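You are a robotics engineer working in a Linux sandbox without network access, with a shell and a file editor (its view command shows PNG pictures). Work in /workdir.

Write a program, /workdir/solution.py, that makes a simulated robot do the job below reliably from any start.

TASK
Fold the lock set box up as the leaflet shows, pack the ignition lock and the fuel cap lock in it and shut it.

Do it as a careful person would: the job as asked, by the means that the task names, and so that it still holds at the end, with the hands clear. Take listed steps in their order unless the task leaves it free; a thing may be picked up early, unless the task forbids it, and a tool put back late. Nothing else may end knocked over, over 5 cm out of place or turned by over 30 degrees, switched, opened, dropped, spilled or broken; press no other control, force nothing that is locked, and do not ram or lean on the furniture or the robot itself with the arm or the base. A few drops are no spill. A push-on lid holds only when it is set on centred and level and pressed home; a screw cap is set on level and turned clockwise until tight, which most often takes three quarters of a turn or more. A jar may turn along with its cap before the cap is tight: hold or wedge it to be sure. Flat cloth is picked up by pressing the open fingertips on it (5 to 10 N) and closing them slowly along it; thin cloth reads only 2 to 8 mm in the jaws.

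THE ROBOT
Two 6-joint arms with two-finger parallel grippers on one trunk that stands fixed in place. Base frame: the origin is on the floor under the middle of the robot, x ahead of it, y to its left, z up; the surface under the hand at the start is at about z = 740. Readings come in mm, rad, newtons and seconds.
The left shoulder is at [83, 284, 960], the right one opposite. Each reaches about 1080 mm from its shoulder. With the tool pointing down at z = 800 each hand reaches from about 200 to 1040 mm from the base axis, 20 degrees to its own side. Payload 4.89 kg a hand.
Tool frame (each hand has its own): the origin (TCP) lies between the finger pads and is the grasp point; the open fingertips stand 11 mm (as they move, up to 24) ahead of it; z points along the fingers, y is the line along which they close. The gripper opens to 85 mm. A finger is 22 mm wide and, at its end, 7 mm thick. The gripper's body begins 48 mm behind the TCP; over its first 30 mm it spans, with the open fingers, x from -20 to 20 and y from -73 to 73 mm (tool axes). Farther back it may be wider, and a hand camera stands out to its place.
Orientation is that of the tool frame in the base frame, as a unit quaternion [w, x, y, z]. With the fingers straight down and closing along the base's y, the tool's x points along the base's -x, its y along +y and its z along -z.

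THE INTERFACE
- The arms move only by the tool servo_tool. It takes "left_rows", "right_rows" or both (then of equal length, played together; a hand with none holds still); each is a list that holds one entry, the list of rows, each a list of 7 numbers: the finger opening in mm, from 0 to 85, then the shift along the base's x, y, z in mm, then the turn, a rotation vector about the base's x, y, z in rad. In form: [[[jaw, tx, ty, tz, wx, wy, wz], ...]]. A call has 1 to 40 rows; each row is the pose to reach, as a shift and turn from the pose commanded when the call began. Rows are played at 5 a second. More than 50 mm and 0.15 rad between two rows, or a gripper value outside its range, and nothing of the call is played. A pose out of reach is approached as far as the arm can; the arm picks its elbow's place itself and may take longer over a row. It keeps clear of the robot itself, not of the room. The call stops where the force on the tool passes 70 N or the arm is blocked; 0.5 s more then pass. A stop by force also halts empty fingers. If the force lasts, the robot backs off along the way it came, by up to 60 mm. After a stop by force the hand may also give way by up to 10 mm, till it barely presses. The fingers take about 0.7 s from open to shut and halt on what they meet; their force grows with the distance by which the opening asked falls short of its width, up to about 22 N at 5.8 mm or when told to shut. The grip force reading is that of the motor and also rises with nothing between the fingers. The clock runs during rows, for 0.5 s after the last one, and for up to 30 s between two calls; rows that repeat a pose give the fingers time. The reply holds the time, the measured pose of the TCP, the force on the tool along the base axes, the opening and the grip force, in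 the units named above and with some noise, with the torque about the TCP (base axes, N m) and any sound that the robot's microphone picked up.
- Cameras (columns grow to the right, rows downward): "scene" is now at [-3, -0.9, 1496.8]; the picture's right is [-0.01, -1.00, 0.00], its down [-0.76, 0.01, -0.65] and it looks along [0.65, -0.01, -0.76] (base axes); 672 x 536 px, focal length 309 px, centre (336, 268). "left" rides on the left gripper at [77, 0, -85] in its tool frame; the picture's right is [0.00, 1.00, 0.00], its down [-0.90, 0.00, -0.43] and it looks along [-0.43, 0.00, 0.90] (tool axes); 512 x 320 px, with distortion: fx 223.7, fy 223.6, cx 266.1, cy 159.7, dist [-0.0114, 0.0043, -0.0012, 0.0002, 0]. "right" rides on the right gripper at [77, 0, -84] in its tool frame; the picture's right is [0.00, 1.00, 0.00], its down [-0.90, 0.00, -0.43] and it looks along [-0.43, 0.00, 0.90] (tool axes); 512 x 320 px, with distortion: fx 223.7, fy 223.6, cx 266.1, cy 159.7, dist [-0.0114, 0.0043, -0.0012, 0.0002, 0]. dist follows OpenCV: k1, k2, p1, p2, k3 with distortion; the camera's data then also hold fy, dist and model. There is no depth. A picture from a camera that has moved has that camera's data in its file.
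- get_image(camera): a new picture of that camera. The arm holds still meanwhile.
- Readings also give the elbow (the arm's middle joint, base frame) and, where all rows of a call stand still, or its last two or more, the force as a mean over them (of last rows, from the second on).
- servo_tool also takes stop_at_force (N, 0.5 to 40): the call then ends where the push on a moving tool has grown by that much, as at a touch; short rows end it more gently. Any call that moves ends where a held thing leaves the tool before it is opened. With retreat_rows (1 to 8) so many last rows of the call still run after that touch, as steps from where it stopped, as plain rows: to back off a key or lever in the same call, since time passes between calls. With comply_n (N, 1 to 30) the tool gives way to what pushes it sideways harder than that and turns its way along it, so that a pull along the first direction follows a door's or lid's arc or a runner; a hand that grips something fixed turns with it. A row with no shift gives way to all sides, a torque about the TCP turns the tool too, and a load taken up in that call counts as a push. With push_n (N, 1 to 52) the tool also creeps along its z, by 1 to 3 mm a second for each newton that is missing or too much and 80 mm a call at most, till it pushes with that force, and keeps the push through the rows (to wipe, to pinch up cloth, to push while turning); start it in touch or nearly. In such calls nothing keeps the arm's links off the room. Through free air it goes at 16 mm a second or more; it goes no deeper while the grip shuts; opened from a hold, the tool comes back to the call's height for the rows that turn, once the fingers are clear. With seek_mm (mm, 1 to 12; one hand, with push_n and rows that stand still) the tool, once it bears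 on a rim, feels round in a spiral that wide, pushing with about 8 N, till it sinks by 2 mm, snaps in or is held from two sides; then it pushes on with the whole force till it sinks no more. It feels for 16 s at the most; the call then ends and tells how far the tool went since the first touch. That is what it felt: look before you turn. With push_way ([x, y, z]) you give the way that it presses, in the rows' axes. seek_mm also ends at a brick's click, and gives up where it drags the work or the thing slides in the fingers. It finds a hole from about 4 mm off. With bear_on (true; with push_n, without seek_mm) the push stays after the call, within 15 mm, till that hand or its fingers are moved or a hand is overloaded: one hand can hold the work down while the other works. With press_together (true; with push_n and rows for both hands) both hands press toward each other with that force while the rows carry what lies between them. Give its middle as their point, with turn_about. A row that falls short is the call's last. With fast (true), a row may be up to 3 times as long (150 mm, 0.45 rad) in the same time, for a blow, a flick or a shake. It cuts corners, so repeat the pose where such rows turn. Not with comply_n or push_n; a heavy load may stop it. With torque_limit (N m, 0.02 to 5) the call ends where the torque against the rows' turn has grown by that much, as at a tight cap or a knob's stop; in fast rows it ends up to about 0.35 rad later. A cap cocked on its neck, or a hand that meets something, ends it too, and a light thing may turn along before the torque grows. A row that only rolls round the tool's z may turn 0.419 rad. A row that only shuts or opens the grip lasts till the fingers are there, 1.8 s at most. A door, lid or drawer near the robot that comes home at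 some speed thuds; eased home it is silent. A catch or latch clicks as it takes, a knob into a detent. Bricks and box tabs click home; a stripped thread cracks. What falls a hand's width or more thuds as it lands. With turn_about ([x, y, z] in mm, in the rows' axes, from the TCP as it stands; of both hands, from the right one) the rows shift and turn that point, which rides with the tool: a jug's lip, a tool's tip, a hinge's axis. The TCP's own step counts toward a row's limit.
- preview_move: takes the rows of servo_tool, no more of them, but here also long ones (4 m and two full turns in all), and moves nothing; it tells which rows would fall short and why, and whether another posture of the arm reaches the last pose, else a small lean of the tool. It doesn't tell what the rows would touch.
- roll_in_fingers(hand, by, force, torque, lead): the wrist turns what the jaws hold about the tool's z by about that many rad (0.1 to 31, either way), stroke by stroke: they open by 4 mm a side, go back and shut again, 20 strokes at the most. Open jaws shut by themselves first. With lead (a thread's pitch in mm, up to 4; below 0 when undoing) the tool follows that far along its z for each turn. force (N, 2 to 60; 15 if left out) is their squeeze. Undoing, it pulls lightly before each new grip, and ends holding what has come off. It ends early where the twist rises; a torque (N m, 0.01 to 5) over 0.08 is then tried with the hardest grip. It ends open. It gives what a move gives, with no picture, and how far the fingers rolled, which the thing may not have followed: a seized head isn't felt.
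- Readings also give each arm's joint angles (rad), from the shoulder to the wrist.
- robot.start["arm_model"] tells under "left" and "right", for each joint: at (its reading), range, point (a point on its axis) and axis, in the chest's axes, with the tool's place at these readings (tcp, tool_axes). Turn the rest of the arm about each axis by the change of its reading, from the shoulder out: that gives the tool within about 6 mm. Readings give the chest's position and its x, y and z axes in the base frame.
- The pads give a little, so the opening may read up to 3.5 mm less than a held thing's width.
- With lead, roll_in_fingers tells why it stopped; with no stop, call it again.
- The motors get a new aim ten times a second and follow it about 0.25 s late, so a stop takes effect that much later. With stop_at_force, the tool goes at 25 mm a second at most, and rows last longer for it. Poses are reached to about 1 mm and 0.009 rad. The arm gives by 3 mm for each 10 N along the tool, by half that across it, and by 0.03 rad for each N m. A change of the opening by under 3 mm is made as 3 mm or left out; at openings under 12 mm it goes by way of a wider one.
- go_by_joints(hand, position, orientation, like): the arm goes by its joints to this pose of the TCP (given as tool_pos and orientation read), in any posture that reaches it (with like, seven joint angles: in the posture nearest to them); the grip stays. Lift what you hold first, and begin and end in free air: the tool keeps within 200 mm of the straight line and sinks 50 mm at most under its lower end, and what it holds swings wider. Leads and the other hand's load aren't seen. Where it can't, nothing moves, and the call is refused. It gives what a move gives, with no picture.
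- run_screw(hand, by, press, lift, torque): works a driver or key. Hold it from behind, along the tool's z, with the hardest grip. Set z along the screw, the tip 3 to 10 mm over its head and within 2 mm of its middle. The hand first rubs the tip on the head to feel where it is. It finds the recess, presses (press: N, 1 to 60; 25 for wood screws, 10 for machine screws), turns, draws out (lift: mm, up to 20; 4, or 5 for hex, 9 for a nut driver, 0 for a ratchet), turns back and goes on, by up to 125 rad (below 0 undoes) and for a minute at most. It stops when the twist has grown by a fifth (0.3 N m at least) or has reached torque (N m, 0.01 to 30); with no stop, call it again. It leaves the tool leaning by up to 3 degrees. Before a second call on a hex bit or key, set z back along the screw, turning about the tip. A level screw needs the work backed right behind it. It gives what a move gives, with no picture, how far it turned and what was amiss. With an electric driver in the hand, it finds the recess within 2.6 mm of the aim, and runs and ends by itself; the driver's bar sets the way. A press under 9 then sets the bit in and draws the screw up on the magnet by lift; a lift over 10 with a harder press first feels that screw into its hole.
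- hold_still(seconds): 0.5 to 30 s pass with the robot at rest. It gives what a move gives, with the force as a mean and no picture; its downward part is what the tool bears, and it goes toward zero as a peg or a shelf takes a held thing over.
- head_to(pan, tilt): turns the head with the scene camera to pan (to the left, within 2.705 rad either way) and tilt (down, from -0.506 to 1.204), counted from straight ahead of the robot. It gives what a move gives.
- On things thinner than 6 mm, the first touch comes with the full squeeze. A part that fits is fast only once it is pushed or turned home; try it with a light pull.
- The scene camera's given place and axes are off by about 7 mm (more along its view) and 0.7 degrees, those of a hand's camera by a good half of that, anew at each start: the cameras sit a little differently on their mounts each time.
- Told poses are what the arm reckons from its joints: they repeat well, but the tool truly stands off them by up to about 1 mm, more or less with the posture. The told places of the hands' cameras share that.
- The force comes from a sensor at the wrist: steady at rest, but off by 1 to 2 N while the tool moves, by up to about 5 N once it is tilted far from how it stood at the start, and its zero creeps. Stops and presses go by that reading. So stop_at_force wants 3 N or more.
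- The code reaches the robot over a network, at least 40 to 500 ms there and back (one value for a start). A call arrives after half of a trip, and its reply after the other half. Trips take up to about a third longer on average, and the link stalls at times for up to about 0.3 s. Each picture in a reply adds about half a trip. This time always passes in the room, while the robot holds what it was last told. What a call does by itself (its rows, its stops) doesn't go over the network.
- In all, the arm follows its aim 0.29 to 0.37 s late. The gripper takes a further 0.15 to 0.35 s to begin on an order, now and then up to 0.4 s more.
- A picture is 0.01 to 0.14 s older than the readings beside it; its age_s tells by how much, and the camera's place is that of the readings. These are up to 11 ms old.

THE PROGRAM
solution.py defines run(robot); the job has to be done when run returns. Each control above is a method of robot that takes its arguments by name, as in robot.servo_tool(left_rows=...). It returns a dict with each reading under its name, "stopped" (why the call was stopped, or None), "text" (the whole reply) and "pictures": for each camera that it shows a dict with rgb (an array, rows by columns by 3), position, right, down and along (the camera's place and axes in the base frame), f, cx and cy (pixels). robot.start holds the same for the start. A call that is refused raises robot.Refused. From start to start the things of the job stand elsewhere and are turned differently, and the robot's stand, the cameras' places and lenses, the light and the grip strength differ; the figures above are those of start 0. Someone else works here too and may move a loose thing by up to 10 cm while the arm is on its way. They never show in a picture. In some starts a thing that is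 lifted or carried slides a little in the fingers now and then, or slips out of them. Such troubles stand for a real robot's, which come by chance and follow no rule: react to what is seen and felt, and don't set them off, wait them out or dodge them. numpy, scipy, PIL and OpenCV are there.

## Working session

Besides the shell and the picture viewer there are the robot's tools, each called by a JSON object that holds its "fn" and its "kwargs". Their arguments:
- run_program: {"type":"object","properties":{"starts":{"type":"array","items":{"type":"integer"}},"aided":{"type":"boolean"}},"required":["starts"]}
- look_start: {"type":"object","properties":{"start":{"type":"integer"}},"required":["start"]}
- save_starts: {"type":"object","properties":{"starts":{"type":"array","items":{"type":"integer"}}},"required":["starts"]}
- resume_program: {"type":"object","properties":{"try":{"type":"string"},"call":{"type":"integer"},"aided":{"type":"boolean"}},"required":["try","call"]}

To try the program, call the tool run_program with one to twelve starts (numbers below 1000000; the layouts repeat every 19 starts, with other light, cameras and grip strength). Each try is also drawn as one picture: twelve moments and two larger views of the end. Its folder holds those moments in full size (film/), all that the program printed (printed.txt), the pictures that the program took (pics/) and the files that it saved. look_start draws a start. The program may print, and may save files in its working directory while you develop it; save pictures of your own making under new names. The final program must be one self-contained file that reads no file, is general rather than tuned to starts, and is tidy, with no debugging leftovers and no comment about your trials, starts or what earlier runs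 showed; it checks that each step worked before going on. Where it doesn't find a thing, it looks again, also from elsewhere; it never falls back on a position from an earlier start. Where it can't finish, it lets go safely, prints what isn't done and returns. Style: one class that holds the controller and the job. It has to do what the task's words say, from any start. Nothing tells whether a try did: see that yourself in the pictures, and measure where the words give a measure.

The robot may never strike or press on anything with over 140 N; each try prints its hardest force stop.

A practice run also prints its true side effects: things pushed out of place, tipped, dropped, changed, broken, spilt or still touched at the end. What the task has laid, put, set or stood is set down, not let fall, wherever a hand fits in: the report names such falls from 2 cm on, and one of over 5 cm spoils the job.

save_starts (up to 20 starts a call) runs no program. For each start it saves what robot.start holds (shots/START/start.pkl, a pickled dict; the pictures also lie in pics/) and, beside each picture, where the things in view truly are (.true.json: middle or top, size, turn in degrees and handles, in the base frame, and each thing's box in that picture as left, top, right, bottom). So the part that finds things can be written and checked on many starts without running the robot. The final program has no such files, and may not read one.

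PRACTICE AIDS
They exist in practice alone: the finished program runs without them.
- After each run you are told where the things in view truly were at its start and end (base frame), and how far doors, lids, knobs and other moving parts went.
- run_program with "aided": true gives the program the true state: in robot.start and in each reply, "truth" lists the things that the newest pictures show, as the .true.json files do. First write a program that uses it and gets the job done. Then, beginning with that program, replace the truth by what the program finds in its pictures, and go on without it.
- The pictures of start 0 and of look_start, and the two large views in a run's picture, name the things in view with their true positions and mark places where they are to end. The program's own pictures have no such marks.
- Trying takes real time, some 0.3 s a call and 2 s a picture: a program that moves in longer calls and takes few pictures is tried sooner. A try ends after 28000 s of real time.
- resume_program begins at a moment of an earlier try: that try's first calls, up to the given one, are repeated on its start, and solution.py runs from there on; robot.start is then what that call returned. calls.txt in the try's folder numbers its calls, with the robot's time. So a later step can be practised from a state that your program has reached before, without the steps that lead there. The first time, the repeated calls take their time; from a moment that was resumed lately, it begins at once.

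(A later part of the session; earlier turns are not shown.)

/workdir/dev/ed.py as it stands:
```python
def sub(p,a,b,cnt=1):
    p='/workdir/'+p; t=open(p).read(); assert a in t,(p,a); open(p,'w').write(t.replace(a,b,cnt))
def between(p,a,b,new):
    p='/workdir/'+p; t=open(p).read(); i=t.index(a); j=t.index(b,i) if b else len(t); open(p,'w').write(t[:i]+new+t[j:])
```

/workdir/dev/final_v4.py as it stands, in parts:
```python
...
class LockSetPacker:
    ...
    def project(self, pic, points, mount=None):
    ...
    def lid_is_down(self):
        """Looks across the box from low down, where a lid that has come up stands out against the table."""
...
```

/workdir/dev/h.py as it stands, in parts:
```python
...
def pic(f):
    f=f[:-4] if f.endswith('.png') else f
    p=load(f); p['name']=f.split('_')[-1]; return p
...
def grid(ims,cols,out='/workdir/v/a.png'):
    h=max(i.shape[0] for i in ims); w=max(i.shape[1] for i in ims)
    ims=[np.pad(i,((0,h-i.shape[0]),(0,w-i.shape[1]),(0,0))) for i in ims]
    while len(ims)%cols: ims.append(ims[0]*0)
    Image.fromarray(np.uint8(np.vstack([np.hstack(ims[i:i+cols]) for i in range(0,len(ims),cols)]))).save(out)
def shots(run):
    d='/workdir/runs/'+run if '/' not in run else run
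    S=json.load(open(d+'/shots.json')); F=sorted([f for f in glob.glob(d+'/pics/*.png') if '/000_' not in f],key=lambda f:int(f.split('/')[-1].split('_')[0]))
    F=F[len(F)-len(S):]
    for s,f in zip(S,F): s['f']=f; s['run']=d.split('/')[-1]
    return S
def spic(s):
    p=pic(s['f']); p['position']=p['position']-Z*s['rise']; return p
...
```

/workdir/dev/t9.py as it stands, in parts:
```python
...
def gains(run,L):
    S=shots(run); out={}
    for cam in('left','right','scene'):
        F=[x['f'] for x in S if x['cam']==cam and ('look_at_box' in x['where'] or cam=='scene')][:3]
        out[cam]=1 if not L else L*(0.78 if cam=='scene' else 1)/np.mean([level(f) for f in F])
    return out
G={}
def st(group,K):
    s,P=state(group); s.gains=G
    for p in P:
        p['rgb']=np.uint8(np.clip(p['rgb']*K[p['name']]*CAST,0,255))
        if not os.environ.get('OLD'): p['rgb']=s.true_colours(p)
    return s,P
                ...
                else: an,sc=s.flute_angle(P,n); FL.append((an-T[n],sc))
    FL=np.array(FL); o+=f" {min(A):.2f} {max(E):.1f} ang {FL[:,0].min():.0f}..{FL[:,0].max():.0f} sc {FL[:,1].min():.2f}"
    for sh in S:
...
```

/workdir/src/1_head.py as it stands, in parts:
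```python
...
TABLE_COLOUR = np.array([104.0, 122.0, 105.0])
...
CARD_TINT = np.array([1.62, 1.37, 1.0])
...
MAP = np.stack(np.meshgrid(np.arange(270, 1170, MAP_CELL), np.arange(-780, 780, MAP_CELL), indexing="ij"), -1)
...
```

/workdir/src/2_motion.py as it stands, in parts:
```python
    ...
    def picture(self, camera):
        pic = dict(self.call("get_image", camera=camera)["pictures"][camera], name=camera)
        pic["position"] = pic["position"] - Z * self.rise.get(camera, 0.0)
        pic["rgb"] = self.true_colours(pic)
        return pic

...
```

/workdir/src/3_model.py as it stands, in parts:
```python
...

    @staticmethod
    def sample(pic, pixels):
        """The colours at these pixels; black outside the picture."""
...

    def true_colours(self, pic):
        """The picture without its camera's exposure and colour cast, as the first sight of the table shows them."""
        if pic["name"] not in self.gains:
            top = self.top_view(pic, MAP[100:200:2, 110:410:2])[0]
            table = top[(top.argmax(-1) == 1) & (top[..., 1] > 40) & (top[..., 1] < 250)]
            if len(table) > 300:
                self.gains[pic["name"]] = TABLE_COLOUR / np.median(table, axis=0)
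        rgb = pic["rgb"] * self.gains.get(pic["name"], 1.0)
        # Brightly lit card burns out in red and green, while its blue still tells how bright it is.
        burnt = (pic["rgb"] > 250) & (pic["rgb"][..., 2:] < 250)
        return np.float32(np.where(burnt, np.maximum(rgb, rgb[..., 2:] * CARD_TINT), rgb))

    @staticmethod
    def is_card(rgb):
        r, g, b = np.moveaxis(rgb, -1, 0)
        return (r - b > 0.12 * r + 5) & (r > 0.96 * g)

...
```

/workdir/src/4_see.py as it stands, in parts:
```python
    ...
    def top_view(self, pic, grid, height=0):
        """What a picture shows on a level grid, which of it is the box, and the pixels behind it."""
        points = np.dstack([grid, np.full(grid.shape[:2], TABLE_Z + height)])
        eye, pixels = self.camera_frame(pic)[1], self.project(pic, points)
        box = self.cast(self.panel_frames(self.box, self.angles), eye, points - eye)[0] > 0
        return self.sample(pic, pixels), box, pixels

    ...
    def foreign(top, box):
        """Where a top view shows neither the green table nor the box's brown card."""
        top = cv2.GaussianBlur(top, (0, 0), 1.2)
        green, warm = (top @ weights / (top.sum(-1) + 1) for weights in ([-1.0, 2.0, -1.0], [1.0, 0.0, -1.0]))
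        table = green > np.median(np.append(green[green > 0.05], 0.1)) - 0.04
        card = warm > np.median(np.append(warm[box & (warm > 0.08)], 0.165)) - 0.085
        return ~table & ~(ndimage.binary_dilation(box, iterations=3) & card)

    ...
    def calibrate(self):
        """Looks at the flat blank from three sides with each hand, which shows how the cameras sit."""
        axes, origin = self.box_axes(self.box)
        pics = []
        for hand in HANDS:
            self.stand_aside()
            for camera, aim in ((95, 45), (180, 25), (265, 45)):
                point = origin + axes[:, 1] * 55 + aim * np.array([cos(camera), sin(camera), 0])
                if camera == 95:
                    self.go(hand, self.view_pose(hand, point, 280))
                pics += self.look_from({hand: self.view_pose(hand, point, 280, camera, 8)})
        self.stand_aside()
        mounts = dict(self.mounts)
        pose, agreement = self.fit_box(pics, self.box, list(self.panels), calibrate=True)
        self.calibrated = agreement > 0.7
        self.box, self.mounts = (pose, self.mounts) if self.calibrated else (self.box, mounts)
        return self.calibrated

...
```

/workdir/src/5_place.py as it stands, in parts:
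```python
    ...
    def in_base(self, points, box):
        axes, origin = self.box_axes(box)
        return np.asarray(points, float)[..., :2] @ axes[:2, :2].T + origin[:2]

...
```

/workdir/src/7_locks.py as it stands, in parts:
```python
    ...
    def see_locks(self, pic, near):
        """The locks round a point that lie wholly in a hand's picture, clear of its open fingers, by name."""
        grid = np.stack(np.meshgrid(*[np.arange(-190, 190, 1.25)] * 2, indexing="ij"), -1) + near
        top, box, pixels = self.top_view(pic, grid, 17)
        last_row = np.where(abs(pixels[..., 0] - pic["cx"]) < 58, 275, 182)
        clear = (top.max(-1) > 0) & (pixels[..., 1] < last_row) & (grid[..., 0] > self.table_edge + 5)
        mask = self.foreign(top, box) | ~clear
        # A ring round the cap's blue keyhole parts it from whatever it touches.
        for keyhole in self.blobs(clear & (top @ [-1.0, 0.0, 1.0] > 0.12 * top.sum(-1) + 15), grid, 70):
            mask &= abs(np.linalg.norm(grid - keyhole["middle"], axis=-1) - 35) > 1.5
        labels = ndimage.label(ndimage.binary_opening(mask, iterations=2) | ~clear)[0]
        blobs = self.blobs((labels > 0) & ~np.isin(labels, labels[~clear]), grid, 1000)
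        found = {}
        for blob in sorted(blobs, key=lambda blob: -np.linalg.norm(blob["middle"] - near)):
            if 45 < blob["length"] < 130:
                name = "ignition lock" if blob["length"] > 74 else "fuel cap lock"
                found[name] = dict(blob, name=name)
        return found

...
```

```bash
cd /workdir && cat > /tmp/a.py <<'E'
exec(open('/workdir/dev/t9.py').read().split("if __name__")[0])
run='/workdir/runs/053_start225836'; K=gains(run,0); S=shots(run); [st([x],K) for x in S[:3]]
ims=[]
for sh in S:
    if sh['n'] in (235,236,237,249,278,290):
        s,(p,)=st([sh],K); c=np.array(sh['locks']['ignition lock']['centre'][:2])
        g=np.stack(np.meshgrid(*[np.arange(-190,190,1.25)]*2,indexing='ij'),-1)+c
        top,box,px=s.top_view(p,g,17)
        last_row=np.where(abs(px[...,0]-p['cx'])<58,275,182); clear=(top.max(-1)>0)&(px[...,1]<last_row)&(g[...,0]>s.table_edge+5)
        m=s.foreign(top,box); v=np.clip(top,0,255).copy(); v[m,0]=255; v[~clear]*=.4; v[box,2]+=60
        print(sh['n'],sh['where'][:3],c,sh['locks']['ignition lock'], {k:(round(x['length']),round(x['breadth'])) for k,x in s.see_locks(p,c).items()})
        ims+=[np.clip(p['rgb'],0,255),np.clip(v,0,255)[::-1,::-1]]
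grid(ims,4)
E
python3 /tmp/a.py; grep -n "grasp\|transfer\|see_locks" runs/053_start225836/log.txt | cut -c1-60,200-420 | sed -n 1,70p
```

```text
235 ['look_from:274', 'look_down', 'examine'] [ 738. -244.] {'name': 'ignition lock', 'centre': [738.0, -244.0, 757.0], 'size': [106.0, 52.0, 34.0], 'yaw': -133.0, 'tilt': 0, 'foot_top_z': [740.0, 774.0]} {'ignition lock': (106, 50)}
237 ['grasp:1053', 'pack_locks'] [ 738. -244.] {'name': 'ignition lock', 'centre': [738.0, -244.0, 757.0], 'size': [106.0, 52.0, 34.0], 'yaw': -133.0, 'tilt': 0, 'foot_top_z': [740.0, 774.0]} {}
249 ['grasp:1053', 'pack_locks'] [ 738. -244.] {'name': 'ignition lock', 'centre': [738.0, -244.0, 757.0], 'size': [106.0, 52.0, 34.0], 'yaw': -133.0, 'tilt': 0, 'foot_top_z': [740.0, 774.0]} {}
278 ['grasp:1053', 'pack_locks'] [ 741. -227.] {'name': 'ignition lock', 'centre': [741.0, -227.0, 757.0], 'size': [106.0, 52.0, 34.0], 'yaw': -135.0, 'tilt': 0, 'foot_top_z': [740.0, 774.0]} {}
290 ['grasp:1053', 'pack_locks'] [ 741. -227.] {'name': 'ignition lock', 'centre': [741.0, -227.0, 757.0], 'size': [106.0, 52.0, 34.0], 'yaw': -135.0, 'tilt': 0, 'foot_top_z': [740.0, 774.0]} {}
25:   # see_locks {'fue': {'mid': [708.6, 268.6], 'len': 57.
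26:18 grasp:1052<park L[108.6 291.2 70.6]f[0 0 0]w85 box(-0.
27:19 grasp:1053<park PIC left box(-0.9,1.6,0.4) ign[820 -38
28:   # see_locks {'fue': {'mid': [710.0, 275.7], 'len': 57.
29:20 grasp:1056<park L[108.6 291.2 68.7]f[0 0 0]w80 box(-0.
30:21 grasp:1057<park L[108.1 291.5 14.9]f[0 0 0]w80 box(-0.
31:22 grasp:1058<park L[107.9 291.5 8.1]f[0 0 0]w56 box(-0.9
32:23 grasp:1059<park L[107.9 291.5 8.1]f[0 0 0]w56 box(-0.9
33:24 carry:1074<transfer L[160.1 332.4 23.4]f[0 -1 -2]w56 b
34:25 lower:1080<transfer L[160.2 332.3 8.2]f[1 0 0]w56 box(the commanded pose now li
35:26 release:251<transfer L[160.2 332.3 11. ]f[1 0 0]w67 bo
36:27 release:252<transfer L[159.6 332.2 109.8]f[0 0 0]w67 b
37:28 transfer:1100<park L[159.7 332.1 109.7]f[1 0 0]w67 box
266:   # see_locks {}  
267:   # see_locks {}  
275:   # see_locks {'ign': {'mid': [819.2, -386.3], 'len': 1
276:219 grasp:1052<pack_locks F[160.2 -319.6 74.7]f[0 -1 0]w
277:220 grasp:1053<pack_locks PIC right box(-0.4,-0.3,0.7) F
278:   # see_locks {'ign': {'mid': [820.6, -384.6], 'len': 1
279:221 grasp:1056<pack_locks F[160.3 -319.7 65.5]f[0 0 0]w5
280:222 grasp:1057<pack_locks F[159.5 -319.7 10.9]f[0 -1 0]w
281:223 grasp:1058<pack_locks F[160.4 -319.8 7.7]f[0 -1 0]w2
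282:224 grasp:1059<pack_locks F[160.4 -319.8 7.7]f[0 -1 -1]w
283:225 carry:1074<transfer F[65.2 -158.5 71.1]f[0 -1 0]w0 b hand): the held thing left the tool; the commanded pose is now the measured one
284:226 transfer:1100<pack_locks F[65.3 -158.5 109.9]f[0 -1 
289:   # see_locks {}  
290:   # see_locks {}  
298:   # see_locks {'ign': {'mid': [737.1, -242.7], 'len': 1
299:236 grasp:1052<pack_locks F[76.7 -175.9 75. ]f[0 -1 0]w8
300:237 grasp:1053<pack_locks PIC right box(-0.2,-0.2,0.5) F
301:   # see_locks {}  
302:238 grasp:1063<pack_locks F[76.3 -176. 118.2]f[0 -1 0]w5
307:   # see_locks {}  
308:   # see_locks {}  
316:   # see_locks {'ign': {'mid': [737.4, -242.9], 'len': 1
317:248 grasp:1052<pack_locks F[76.7 -176.5 74.7]f[0 -1 -1]w
318:249 grasp:1053<pack_locks PIC right box(-0.2,-0.4,0.5) F
319:   # see_locks {}  
320:250 grasp:1063<pack_locks F[76.5 -176.4 118.3]f[0 -1 -1]
325:   # see_locks {}  
326:   # see_locks {}  
334:   # see_locks {'ign': {'mid': [737.2, -243.2], 'len': 1
335:260 grasp:1052<pack_locks F[75.9 -176.6 74.6]f[0 -1 0]w8
336:261 grasp:1053<pack_locks PIC right box(-0.4,-0.3,0.4) F
337:   # see_locks {'ign': {'mid': [738.4, -241.9], 'len': 1
338:262 grasp:1056<pack_locks F[75.8 -176.6 65.4]f[0 0 0]w54
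339:263 grasp:1057<pack_locks F[75.7 -176.3 11.3]f[0 -1 0]w5
340:264 grasp:1058<pack_locks F[75.9 -176.4 8.3]f[0 -1 1]w30
341:265 grasp:1059<pack_locks F[75.9 -176.4 8.3]f[0 -1 1]w30
342:266 carry:1074<transfer F[49.3 -131.3 73.8]f[0 0 0]w0 boand): the held thing left the tool; the commanded pose is now the measured one
343:267 transfer:1100<pack_locks F[48.7 -130.9 110. ]f[0 -1 
348:   # see_locks {}  
349:   # see_locks {}  
357:   # see_locks {'ign': {'mid': [740.1, -225.5], 'len': 1
358:277 grasp:1052<pack_locks F[79.2 -158.7 74.4]f[1 -1 0]w8
359:278 grasp:1053<pack_locks PIC right box(-0.4,-0.1,0.5) F
360:   # see_locks {}  
361:279 grasp:1063<pack_locks F[78.9 -158.7 117.7]f[0 0 0]w5
366:   # see_locks {}  
367:   # see_locks {}  
375:   # see_locks {'ign': {'mid': [739.7, -226.1], 'len': 1
376:289 grasp:1052<pack_locks F[78.9 -159.5 75. ]f[0 -1 0]w8
377:290 grasp:1053<pack_locks PIC right box(-0.2,-0.5,0.5) F
378:   # see_locks {'ign': {'mid': [740.9, -224.8], 'len': 1
379:291 grasp:1056<pack_locks F[78.9 -159.5 65.7]f[0 -1 0]w5
380:292 grasp:1057<pack_locks F[78.9 -159.6 11.4]f[-1 -1 0]w
381:293 grasp:1058<pack_locks F[79. -159.6 8. ]f[0 -1 0]w29 
382:294 grasp:1059<pack_locks F[79. -159.6 8. ]f[0 -1 1]w29 
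383:295 carry:1074<transfer F[-30. 3.5 74. ]f[0 0 -2]w29 box
384:296 lower:1080<transfer F[-30.1 3.6 11.1]f[1 -1 -2]w29 bhand): the force on the tool changed by as much as was asked; the commanded pose now 
```

View /workdir/v/a.png

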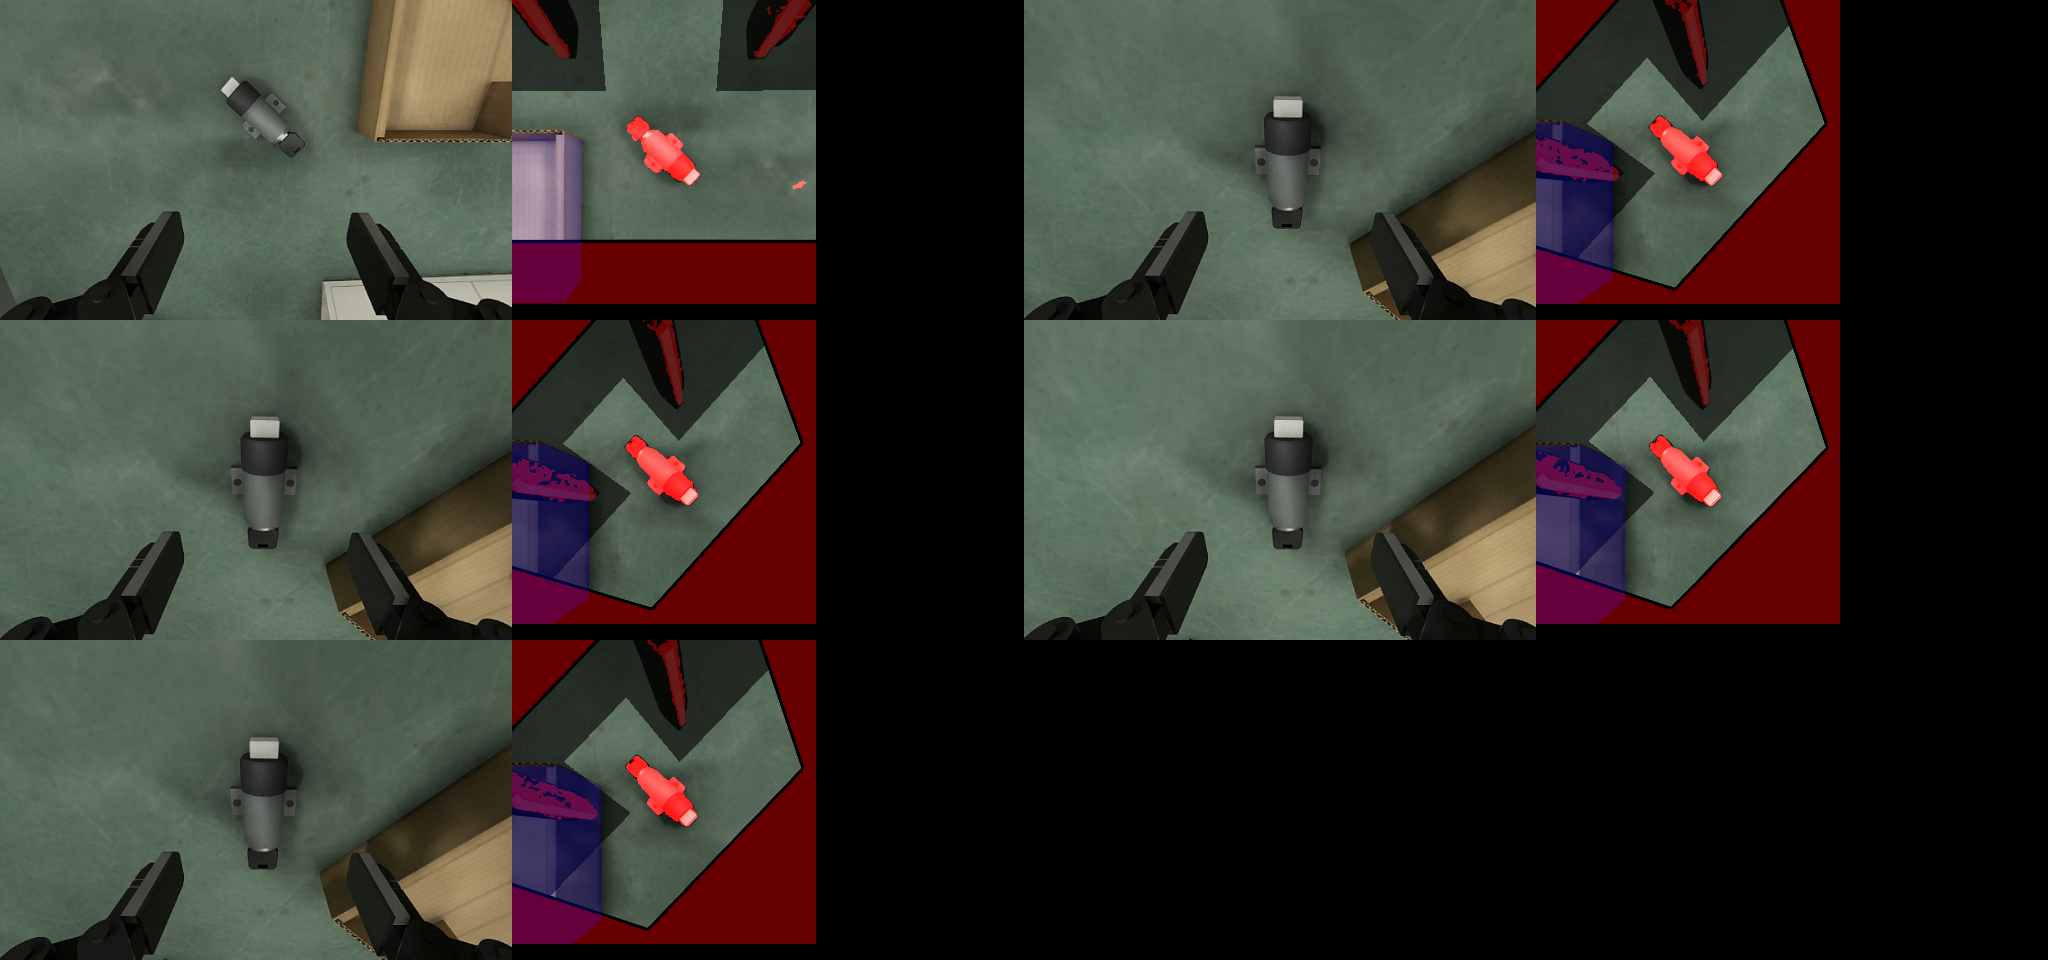

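```bash
cd /workdir && cat > /tmp/a.py <<'E'
exec(open('/workdir/dev/t9.py').read().split("if __name__")[0])
run='/workdir/runs/053_start225836'; K=gains(run,0); S=shots(run); [st([x],K) for x in S[:3]]
for sh in S:
    if sh['n'] in (235,237,249,261,278,290):
        s,(p,)=st([sh],K); c=np.array(sh['locks']['ignition lock']['centre'][:2])
        z=np.argwhere(p['rgb'][60:250,210:320].max(-1)==0)+[60,210]
        a=list(s.see_locks(p,c)); p['rgb']=np.maximum(p['rgb'],1)
        print(sh['n'],len(z),z[:3].tolist(),a,list(s.see_locks(p,c)))
E
python3 /tmp/a.py
```

```text
235 0 [] ['ignition lock'] ['ignition lock']
237 13 [[225, 258], [225, 260], [225, 261]] [] ['ignition lock']
249 15 [[225, 258], [225, 259], [225, 261]] [] ['ignition lock']
261 5 [[226, 259], [226, 260], [226, 264]] ['ignition lock'] ['ignition lock']
278 12 [[225, 259], [225, 260], [225, 261]] [] ['ignition lock']
290 8 [[226, 259], [226, 260], [226, 261]] [] ['ignition lock']
```

```bash
cd /workdir && python3 - <<'E'
exec(open('dev/ed.py').read())
between('src/3_model.py','    def true_colours','    @staticmethod\n    def is_card','''    def true_colours(self, pic):
        """The picture without its camera's exposure and colour cast, which the first sight of the table tells.

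        No pixel is left quite black, for black stands for what lies outside the picture."""
        raw = pic["rgb"]
        if pic["name"] not in self.gains:
            top = self.top_view(pic, MAP[100:200:2, 110:410:2])[0]
            table = top[(top.argmax(-1) == 1) & (top[..., 1] > 40) & (top[..., 1] < 250)]
            if len(table) > 300:
                self.gains[pic["name"]] = TABLE_COLOUR / np.median(table, axis=0)
        rgb = np.maximum(raw, 1) * self.gains.get(pic["name"], 1.0)
        # Brightly lit card burns out in red and then in green, while its blue still tells how bright it is.
        burnt = (raw > 250) & (raw[..., :1] > 250) & (raw[..., 2:] < 250)
        return np.float32(np.where(burnt, np.maximum(rgb, rgb[..., 2:] * CARD_TINT), rgb))

''')
sub('src/4_see.py','self.calibrated = agreement > 0.7','self.calibrated = agreement > 0.6')
t=open('dev/t9.py').read()
t=t.replace('FL=np.array(FL);','FL=np.array(FL or [(0,0)]); A=A or [0]; E=E or [0];')
open('dev/t9.py','w').write(t)
E
(python3 dev/t9.py 0 '053*' '049*' '057*' '055*' > /tmp/n0.txt 2>&1 & OLD=1 python3 dev/t9.py 0 '053*' '049*' '057*' '055*' > /tmp/o0.txt 2>&1; wait); for f in o0 n0; do echo == $f; cat /tmp/$f.txt; done
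```

```text
== o0
053_start110230  cal 0.85 0.9 insp 0.88 1.0 ang -5..1 sc 0.14
053_start155192  cal 0.92 1.6 insp 0.94 1.6 ang -4..0 sc 0.15
053_start225836  cal 0.91 0.4 insp 0.85 0.7 ang -4..0 sc 0.15 GR237ign999 GR249ign999 GR278ign999 GR290ign999
053_start529629  cal 0.87 1.2 insp 0.88 1.6 ang -6..-1 sc 0.05
053_start763675  cal 0.88 0.9 insp 0.89 1.2 ang -6..-1 sc 0.10
049_start1900    cal 0.88 1.2 insp 0.92 1.8 ang -5..1 sc 0.13
049_start1901    cal 0.93 1.6 insp 0.92 1.7 ang -5..-1 sc 0.13 SCENE45ign17
049_start1902    cal 0.88 0.8 insp 0.84 1.0 ang -6..-1 sc 0.07 GR19fue9
049_start1904    cal 0.88 0.9 insp 0.86 1.2 ang -6..-1 sc 0.10
049_start1907    cal 0.87 0.7 insp 0.84 1.2 ang -6..-1 sc 0.09
049_start1909    cal 0.86 1.7 insp 0.88 1.7 ang -6..0 sc 0.13 GR219fue999
049_start1913    cal 0.90 1.0 insp 0.88 1.7 ang -6..-0 sc 0.13
049_start1914    cal 0.88 1.7 insp 0.90 1.9 ang -5..-1 sc 0.11 GR19ign8
049_start1916    cal 0.89 1.0 insp 0.86 2.0 ang -5..-1 sc 0.05 GR19fue9
049_start1918    cal 0.93 0.4 insp 0.77 0.9 ang -8..-0 sc 0.10
057_start828010  cal 0.72 0.8 insp 0.00 0.0 ang 0..0 sc 0.00
Traceback (most recent call last):
  File "/workdir/dev/t9.py", line 23, in <module>
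    C=[x for x in S if 'calibrate' in x['where']][-6:]; s,P=st(C,K); ref={x['cam']:np.array(x['mount']) for x in S}
                                                            ~~^^^^^
  File "/workdir/dev/t9.py", line 13, in st
    s,P=state(group); s.gains=G
        ~~~~~^^^^^^^
  File "<string>", line 39, in state
IndexError: list index out of range
== n0
053_start110230  cal 0.84 1.0 insp 0.83 1.0 ang -5..1 sc 0.13
053_start155192  cal 0.90 1.6 insp 0.93 1.6 ang -4..0 sc 0.15
053_start225836  cal 0.89 0.4 insp 0.85 0.8 ang -5..-0 sc 0.15
053_start529629  cal 0.88 1.3 insp 0.86 1.7 ang -6..-1 sc 0.05
053_start763675  cal 0.86 0.9 insp 0.89 1.2 ang -7..-1 sc 0.11
049_start1900    cal 0.86 1.5 insp 0.90 2.0 ang -5..1 sc 0.12
049_start1901    cal 0.90 1.6 insp 0.92 1.7 ang -5..-1 sc 0.13 SCENE45ign17
049_start1902    cal 0.89 0.7 insp 0.87 0.9 ang -6..-1 sc 0.08 GR19fue9
049_start1904    cal 0.86 0.9 insp 0.87 1.2 ang -6..-1 sc 0.10
049_start1907    cal 0.84 0.8 insp 0.79 1.2 ang -6..-1 sc 0.08
049_start1909    cal 0.85 1.7 insp 0.85 1.6 ang -7..-0 sc 0.10 GR219fue999
049_start1913    cal 0.88 1.0 insp 0.88 1.7 ang -6..-0 sc 0.13
049_start1914    cal 0.85 1.7 insp 0.88 1.9 ang -5..-1 sc 0.11 GR19ign8
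049_start1916    cal 0.88 1.0 insp 0.85 2.0 ang -5..0 sc 0.05 GR19fue9
049_start1918    cal 0.91 0.4 insp 0.79 0.9 ang -8..-0 sc 0.11
057_start828010  cal 0.89 0.4 insp 0.00 0.0 ang 0..0 sc 0.00
Traceback (most recent call last):
  File "/workdir/dev/t9.py", line 23, in <module>
    C=[x for x in S if 'calibrate' in x['where']][-6:]; s,P=st(C,K); ref={x['cam']:np.array(x['mount']) for x in S}
                                                            ~~^^^^^
  File "/workdir/dev/t9.py", line 13, in st
    s,P=state(group); s.gains=G
        ~~~~~^^^^^^^
  File "<string>", line 39, in state
IndexError: list index out of range
```

```bash
cd /workdir && cat > /tmp/a.py <<'E'
exec(open('/workdir/dev/t9.py').read().split("if __name__")[0])
run='/workdir/runs/049_start1909'; K=gains(run,0); S=shots(run); [st([x],K) for x in S[:3]]
ims=[]
for sh in S:
    if sh['n'] in (217,219):
        s,(p,)=st([sh],K); c=np.array(sh['locks']['fuel cap lock']['centre'][:2]); print(sh['n'],sh['where'],c)
        g=np.stack(np.meshgrid(*[np.arange(-190,190,1.25)]*2,indexing='ij'),-1)+c
        top,box,px=s.top_view(p,g,17)
        last_row=np.where(abs(px[...,0]-p['cx'])<58,275,182); clear=(top.max(-1)>0)&(px[...,1]<last_row)&(g[...,0]>s.table_edge+5)
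        m=s.foreign(top,box); v=np.clip(top,0,255).copy(); v[m,0]=255; v[~clear]*=.4; v[box,2]+=60
        ims+=[np.clip(p['rgb'],0,255),np.clip(v,0,255)[::-1,::-1]]
grid(ims,2)
E
python3 /tmp/a.py; grep -l "lid_is_down False" runs/*/log.txt
(CAST=1.08,1,0.88 python3 dev/t9.py 0 '053*' '049*190[0-4]' > /tmp/c1.txt 2>&1 & CAST=0.93,1,1.1 python3 dev/t9.py 80 '053*' '049*190[0-4]' > /tmp/c2.txt 2>&1; wait); cat /tmp/c1.txt /tmp/c2.txt
```

```text
217 ['look_from:274', 'look_down', 'examine', 'find_lock', 'pack_locks'] [859. 348.]
219 ['grasp:1049', 'pack_locks'] [865. 403.]
runs/041_start5/log.txt
runs/042_start5/log.txt
runs/043_start5/log.txt
runs/044_start5/log.txt
runs/045_start5/log.txt
runs/046_start5/log.txt
runs/047_start5/log.txt
053_start110230  cal 0.84 0.9 insp 0.89 1.0 ang -5..1 sc 0.13 TRAY233['fue', 'ign']['ign']
053_start155192  cal 0.90 1.6 insp 0.92 1.6 ang -4..0 sc 0.15
053_start225836  cal 0.91 0.4 insp 0.86 0.7 ang -4..0 sc 0.18 TRAY301['fue', 'ign']['ign']
053_start529629  cal 0.85 1.2 insp 0.85 1.8 ang -8..-1 sc 0.06
053_start763675  cal 0.86 0.9 insp 0.90 1.2 ang -6..-1 sc 0.11
049_start1900    cal 0.88 1.2 insp 0.89 1.7 ang -5..1 sc 0.12 TRAY208['fue', 'ign']['ign']
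049_start1901    cal 0.90 1.6 insp 0.92 1.7 ang -5..-1 sc 0.13 SCENE31ign17 SCENE45ign17
049_start1902    cal 0.88 0.8 insp 0.86 1.1 ang -6..-1 sc 0.08 GR19fue9
049_start1904    cal 0.86 0.9 insp 0.87 1.2 ang -6..-1 sc 0.10
053_start110230  cal 0.86 0.8 insp 0.88 1.0 ang -5..1 sc 0.13
053_start155192  cal 0.91 1.6 insp 0.92 1.6 ang -4..0 sc 0.15
053_start225836  cal 0.91 0.4 insp 0.84 0.8 ang -4..0 sc 0.15
053_start529629  cal 0.89 1.2 insp 0.88 1.6 ang -6..-1 sc 0.05
053_start763675  cal 0.86 0.9 insp 0.90 1.2 ang -6..-1 sc 0.11
049_start1900    cal 0.89 1.2 insp 0.90 1.8 ang -5..1 sc 0.13
049_start1901    cal 0.90 1.6 insp 0.92 1.7 ang -5..-1 sc 0.13 SCENE45ign17
049_start1902    cal 0.89 0.8 insp 0.86 1.0 ang -6..-1 sc 0.07 GR19fue9
049_start1904    cal 0.87 0.9 insp 0.87 1.2 ang -6..-1 sc 0.10
```

View /workdir/v/a.png

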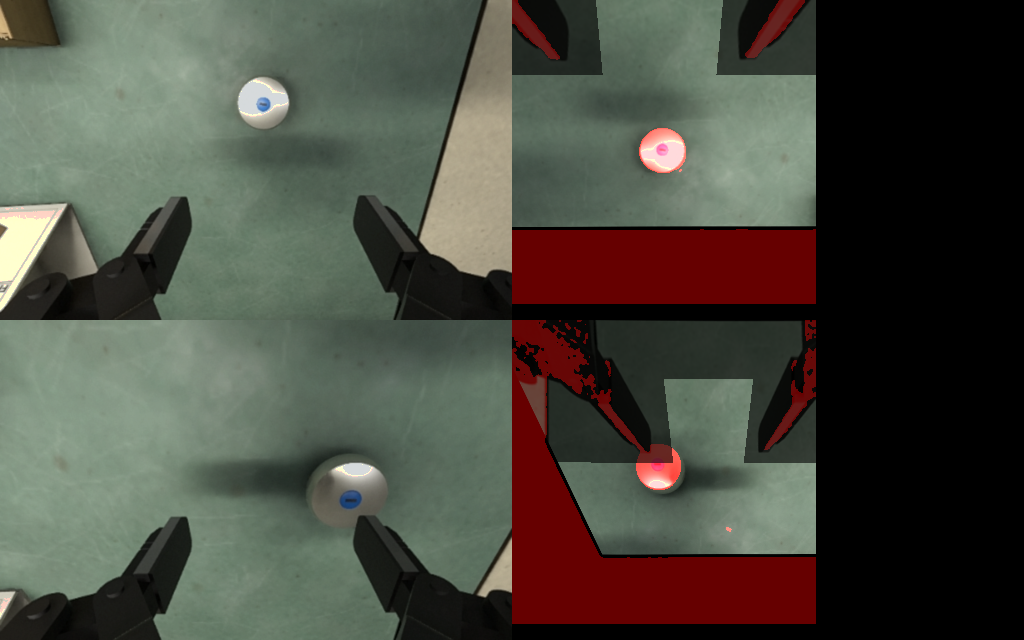

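```bash
cd /workdir && cat > /tmp/a.py <<'E'
exec(open('/workdir/dev/t9.py').read().split("if __name__")[0])
ims=[]
for run,n in (('053_start110230',233),('053_start225836',301),('049_start1900',208)):
  run='/workdir/runs/'+run; K=gains(run,0); S=shots(run); G.clear(); [st([x],K) for x in S[:3]]
  for sh in S:
    if sh['n'] in (n,n+1):
        s,(p,)=st([sh],K); c=s.in_base((0,50),s.box)
        g=np.stack(np.meshgrid(*[np.arange(-190,190,1.25)]*2,indexing='ij'),-1)+c
        top,box,px=s.top_view(p,g,17)
        last_row=np.where(abs(px[...,0]-p['cx'])<58,275,182); clear=(top.max(-1)>0)&(px[...,1]<last_row)&(g[...,0]>s.table_edge+5)
        m=s.foreign(top,box); v=np.clip(top,0,255).copy(); v[m]=[255,0,0]; v[~clear]*=.4
        print(n,sh['cam'],G[sh['cam']],{k:(x['middle']-c,round(x['length']),round(x['breadth'])) for k,x in s.see_locks(p,c).items()})
        ims+=[np.clip(p['rgb'],0,255)[:,80:430],np.clip(v,0,255)[::-1,::-1]]
grid(ims,4)
E
CAST=1.08,1,0.88 python3 /tmp/a.py
```

```text
233 left [0.88 0.95 1.11] {'fuel cap lock': (array([-23.27,  37.19]), 69, 48)}
233 right [0.75 0.8  0.93] {'ignition lock': (array([-38.3 ,  50.24]), 93, 47)}
301 left [0.75 0.82 0.96] {'fuel cap lock': (array([-36.85, -62.35]), 71, 31)}
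301 right [0.85 0.93 1.09] {'ignition lock': (array([-28.39, -46.35]), 103, 47)}
208 left [0.78 0.78 0.85] {'fuel cap lock': (array([-36.15, -58.6 ]), 71, 48)}
208 right [0.93 0.99 1.1 ] {'ignition lock': (array([-25.16, -41.95]), 95, 47)}
```

View /workdir/v/a.png

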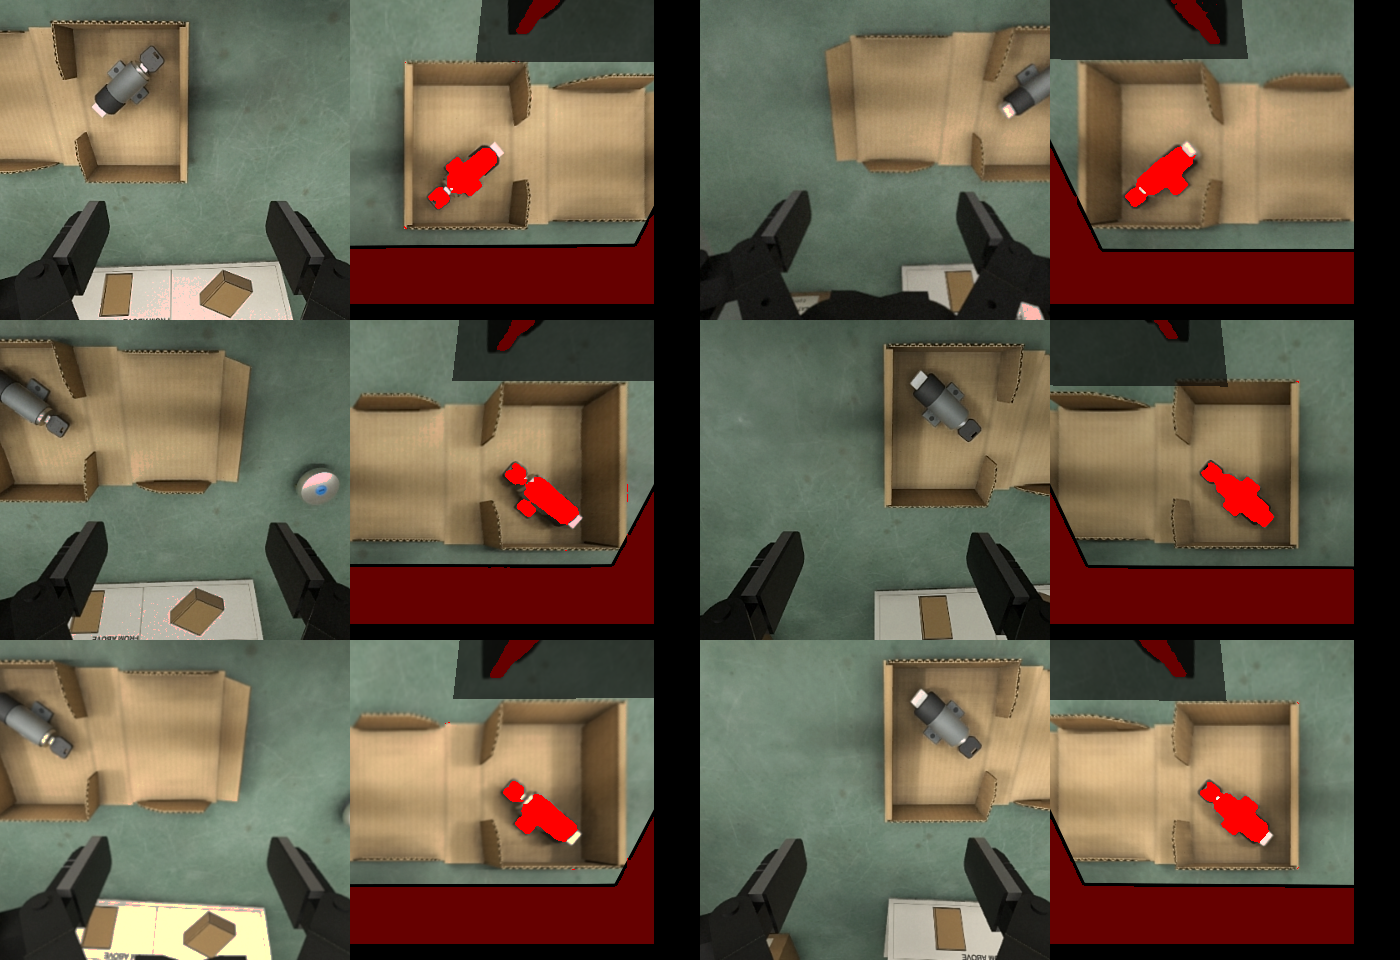

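```bash
cd /workdir && cat > /tmp/a.py <<'E'
exec(open('/workdir/dev/t9.py').read().split("if __name__")[0])
for run in sorted(glob.glob('/workdir/runs/053*')+glob.glob('/workdir/runs/049*')+glob.glob('/workdir/runs/057*')):
  K=gains(run,0); S=shots(run); G.clear(); [st([x],K) for x in S[:3]]; B={}
  for sh in S:
    if sh['where'] and ('calibrate' in sh['where'] or 'fold_until_done' in sh['where']):
        s,(p,)=st([sh],K)
        g=np.stack(np.meshgrid(*[np.arange(-250,250,3)]*2,indexing='ij'),-1)+s.box[:2]
        top,box,px=s.top_view(p,g,0); box=ndimage.binary_erosion(box,iterations=3)&(top.min(-1)>0)
        B.setdefault(sh['cam'],[]).append(top[box][:,2])
  print(run[-12:],{k:np.percentile(np.concatenate(v),[50,99,99.9]).astype(int).tolist() for k,v in B.items()})
E
python3 /tmp/a.py
```

```text
49_start1900 {'left': [117, 145, 149], 'right': [118, 143, 146]}
49_start1901 {'left': [109, 146, 150], 'right': [112, 139, 146]}
49_start1902 {'left': [93, 120, 125], 'right': [108, 151, 155]}
49_start1904 {'left': [119, 145, 149], 'right': [108, 135, 141]}
49_start1907 {'left': [139, 176, 182], 'right': [150, 193, 199]}
49_start1909 {'left': [128, 171, 175], 'right': [123, 166, 171]}
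49_start1913 {'left': [112, 138, 142], 'right': [103, 131, 137]}
49_start1914 {'left': [152, 180, 185], 'right': [125, 150, 154]}
49_start1916 {'left': [126, 155, 159], 'right': [114, 132, 135]}
49_start1918 {'left': [109, 141, 146], 'right': [122, 155, 160]}
_start110230 {'left': [122, 149, 154], 'right': [114, 140, 145]}
_start155192 {'left': [114, 156, 161], 'right': [111, 136, 140]}
_start225836 {'left': [117, 151, 156], 'right': [96, 121, 126]}
_start529629 {'left': [119, 150, 156], 'right': [115, 141, 148]}
_start763675 {'left': [134, 162, 167], 'right': [118, 147, 151]}
_start828010 {'left': [122, 151, 156], 'right': [125, 162, 168]}
```

```bash
cd /workdir && python3 - <<'E'
exec(open('dev/ed.py').read())
sub('src/3_model.py','''        # Brightly lit card burns out in red and then in green, while its blue still tells how bright it is.
        burnt = (raw > 250) & (raw[..., :1] > 250) & (raw[..., 2:] < 250)
''','''        # Bright card burns out in red and then in green. Its blue tells how bright it is, and that it is not white.
        burnt = (raw > 250) & (raw[..., :1] > 250) & (raw[..., 2:] < 250) & (rgb[..., 2:] < 190)
''')
sub('src/7_locks.py','''        mask = self.foreign(top, box) | ~clear
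''','''        mask = ndimage.binary_opening(self.foreign(top, box) | ~clear, iterations=2)
        # Chrome that mirrors the card leaves gaps in a lock.
        mask |= ndimage.binary_closing(mask & clear, iterations=3)
''')
sub('src/7_locks.py','labels = ndimage.label(ndimage.binary_opening(mask, iterations=2) | ~clear)[0]','labels = ndimage.label(mask | ~clear)[0]')
E
(CAST=1.08,1,0.88 python3 dev/t9.py 0 '053*' '049*190[0-4]' > /tmp/c1.txt 2>&1; CAST=1.05,1,0.93 python3 dev/t9.py 190 '053*' '049*190[0-4]' > /tmp/c2.txt 2>&1 ) & python3 dev/t9.py 0 '053*' '049*' '057*' > /tmp/n0.txt 2>&1; wait; for f in c1 c2 n0; do echo == $f; cat /tmp/$f.txt; done
```

```text
== c1
053_start110230  cal 0.84 0.9 insp 0.89 1.0 ang -5..1 sc 0.13
053_start155192  cal 0.90 1.6 insp 0.92 1.6 ang -4..0 sc 0.15
053_start225836  cal 0.91 0.4 insp 0.86 0.7 ang -4..0 sc 0.18
053_start529629  cal 0.85 1.2 insp 0.85 1.8 ang -8..-1 sc 0.06
053_start763675  cal 0.86 0.9 insp 0.90 1.2 ang -6..-1 sc 0.11
049_start1900    cal 0.88 1.2 insp 0.89 1.7 ang -5..1 sc 0.12
049_start1901    cal 0.90 1.6 insp 0.92 1.7 ang -5..-1 sc 0.13 SCENE31ign17 SCENE45ign17
049_start1902    cal 0.88 0.8 insp 0.86 1.1 ang -6..-1 sc 0.08 GR19fue9
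049_start1904    cal 0.86 0.9 insp 0.87 1.2 ang -6..-1 sc 0.10
== c2
053_start110230  cal 0.85 0.9 insp 0.85 1.0 ang -4..1 sc 0.13
053_start155192  cal 0.82 1.6 insp 0.93 1.8 ang -5..0 sc 0.15
053_start225836  cal 0.92 0.5 insp 0.84 0.8 ang -4..0 sc 0.17
053_start529629  cal 0.87 0.8 insp 0.86 1.1 ang -6..-1 sc 0.05
053_start763675  cal 0.86 0.8 insp 0.89 1.1 ang -6..-1 sc 0.10
049_start1900    cal 0.87 1.2 insp 0.90 1.7 ang -4..1 sc 0.13
049_start1901    cal 0.90 1.6 insp 0.93 1.9 ang -5..0 sc 0.12 SCENE45ign17
049_start1902    cal 0.88 0.9 insp 0.82 0.9 ang -8..-1 sc 0.08 GR19fue9
049_start1904    cal 0.86 1.0 insp 0.87 1.3 ang -6..-1 sc 0.09
== n0
053_start110230  cal 0.84 1.0 insp 0.83 1.0 ang -5..1 sc 0.13
053_start155192  cal 0.90 1.6 insp 0.93 1.6 ang -4..0 sc 0.15
053_start225836  cal 0.89 0.4 insp 0.85 0.8 ang -5..-0 sc 0.15
053_start529629  cal 0.88 1.3 insp 0.86 1.7 ang -6..-1 sc 0.05
053_start763675  cal 0.86 0.9 insp 0.89 1.2 ang -7..-1 sc 0.11
049_start1900    cal 0.86 1.5 insp 0.90 2.0 ang -5..1 sc 0.12
049_start1901    cal 0.90 1.6 insp 0.92 1.7 ang -5..-1 sc 0.13 SCENE45ign17
049_start1902    cal 0.89 0.7 insp 0.87 0.9 ang -6..-1 sc 0.08 GR19fue9
049_start1904    cal 0.86 0.9 insp 0.87 1.2 ang -6..-1 sc 0.10
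049_start1907    cal 0.84 0.8 insp 0.80 1.2 ang -6..-1 sc 0.08
049_start1909    cal 0.85 1.7 insp 0.85 1.6 ang -7..-0 sc 0.10 GR219fue999
049_start1913    cal 0.88 1.0 insp 0.88 1.7 ang -6..-0 sc 0.13
049_start1914    cal 0.85 1.7 insp 0.88 1.9 ang -5..-1 sc 0.11 GR19ign8
049_start1916    cal 0.88 1.0 insp 0.85 2.0 ang -5..0 sc 0.05 GR19fue9
049_start1918    cal 0.91 0.4 insp 0.79 0.9 ang -8..-0 sc 0.11
057_start828010  cal 0.89 0.4 insp 0.00 0.0 ang 0..0 sc 0.00
```

```bash
cd /workdir && python3 - <<'E'
exec(open('dev/ed.py').read())
sub('src/7_locks.py','mask |= ndimage.binary_closing(mask & clear, iterations=3)','mask |= box & ndimage.binary_closing(mask & clear, iterations=3)')
E
cat > dev/t10.py <<'E'
exec(open('/workdir/dev/t9.py').read().split("if __name__")[0])
old={}; exec(open('/workdir/dev/final_v4.py').read(),old); Old=old['LockSetPacker']
cnt=0;dif=0; lids=[]
for run in sum([sorted(glob.glob('/workdir/runs/'+a)) for a in sys.argv[1:]],[]):
    if not os.path.exists(run+'/shots.json'): continue
    try: S=shots(run); K=gains(run,0)
    except Exception as e: continue
    G.clear()
    for sh in S:
        w=' '.join(sh['where'])
        try:
            if sh['cam'] not in G: st([sh],K)
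        except Exception as e: break
        if sh['edge'] is None or sh['cam']=='scene' or not any(k in w for k in('lid_is_down','examine','grasp','pack_locks')): continue
        s,(p,)=st([sh],K); o=Old.__new__(Old); o.__dict__=dict(s.__dict__); q=spic(sh); s.angles=dict(s.angles)
        if 'lid_is_down' in w:
            r=[]
            for x,pp in((s,p),(o,q)):
                x.look_from=lambda a,pp=pp:[pp]; x.stand_aside=lambda *a:0; x.front_hand=x.lid_hand='left'; r.append(bool(x.lid_is_down()))
            lids.append(tuple(r))
            if r[0]!=r[1] or not r[0]: print(run[-14:],sh['n'],'lid new/old',r,{k:sh['ang'].get(k) for k in('B','Lid')})
            continue
        if 'look_at_box' in w: c=s.in_base((0,50),s.box)
        else:
            cc=[(np.linalg.norm(s.project(p,np.array(t['centre']))-[266,110]),k) for k,t in sh['locks'].items()]
            if not cc: continue
            c=np.array(sh['locks'][min(cc)[1]]['centre'][:2])
        a,b=s.see_locks(p,c),o.see_locks(q,c); cnt+=1
        d=lambda f:{k[:3]:(round(np.linalg.norm(v['middle']-sh['locks'][k]['centre'][:2])) if k in sh['locks'] else None,round(v['length'])) for k,v in f.items()}
        if set(a)!=set(b) or any(np.linalg.norm(a[k]['middle']-b[k]['middle'])>3 for k in a): dif+=1; print(run[-14:],sh['n'],sh['where'][-2:],'new',d(a),'old',d(b),flush=True)
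print(cnt,dif,len(lids),sum(x[0] for x in lids))
E
python3 dev/t10.py '03[0-9]*' '040*' > /tmp/a.txt 2>&1 & python3 dev/t10.py '04[1-9]*' '05*' > /tmp/b.txt 2>&1; wait; cat /tmp/a.txt /tmp/b.txt
```

```text
uns/035_start3 231 ['inspect', 'pack_locks'] new {'ign': (3, 100)} old {'ign': (7, 107)}
uns/035_start5 221 ['inspect', 'pack_locks'] new {'ign': (4, 106)} old {'ign': (9, 106)}
uns/035_start7 221 ['inspect', 'pack_locks'] new {'ign': (6, 107)} old {'ign': (6, 107)}
ns/036_start11 225 ['inspect', 'pack_locks'] new {'ign': (3, 105)} old {}
ns/036_start18 219 ['grasp:1014', 'pack_locks'] new {'ign': (0, 106)} old {}
ns/036_start18 231 ['inspect', 'pack_locks'] new {'ign': (8, 108)} old {'ign': (22, 79)}
ns/036_start18 254 ['find_lock', 'pack_locks'] new {'ign': (10, 87), 'fue': (1, 57)} old {'ign': (9, 87), 'fue': (1, 57)}
227 7 14 14
uns/041_start5 32 lid new/old [False, False] {'B': 49.6, 'Lid': 49.9}
uns/042_start5 32 lid new/old [False, False] {'B': 49.7, 'Lid': 50.0}
uns/042_start5 69 lid new/old [False, False] {'B': 41.7, 'Lid': 36.9}
uns/042_start5 101 lid new/old [False, False] {'B': 37.6, 'Lid': 39.2}
uns/042_start5 128 lid new/old [False, False] {'B': 37.5, 'Lid': 39.1}
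uns/043_start5 32 lid new/old [False, False] {'B': 49.7, 'Lid': 50.2}
uns/043_start5 57 lid new/old [False, False] {'B': 51.8, 'Lid': 55.4}
uns/043_start5 82 lid new/old [False, False] {'B': 51.9, 'Lid': 55.6}
uns/044_start5 35 lid new/old [False, False] {'B': 51.4, 'Lid': 52.6}
uns/044_start5 63 lid new/old [False, False] {'B': 51.8, 'Lid': 54.8}
uns/044_start5 91 lid new/old [False, False] {'B': 51.7, 'Lid': 55.5}
uns/045_start5 32 lid new/old [False, False] {'B': 49.6, 'Lid': 50.1}
uns/045_start5 57 lid new/old [False, False] {'B': 51.5, 'Lid': 54.5}
uns/046_start5 33 lid new/old [False, False] {'B': 49.2, 'Lid': 50.6}
uns/046_start5 59 lid new/old [False, False] {'B': 50.0, 'Lid': 51.1}
uns/047_start5 34 lid new/old [False, False] {'B': 49.2, 'Lid': 50.2}
53_start225836 237 ['grasp:1053', 'pack_locks'] new {'ign': (2, 106)} old {}
53_start225836 249 ['grasp:1053', 'pack_locks'] new {'ign': (2, 106)} old {}
53_start225836 278 ['grasp:1053', 'pack_locks'] new {'ign': (3, 106)} old {}
53_start225836 290 ['grasp:1053', 'pack_locks'] new {'ign': (2, 105)} old {}
53_start225836 301 ['inspect', 'pack_locks'] new {'ign': (8, 109)} old {'ign': (8, 109)}
228 5 37 21
```

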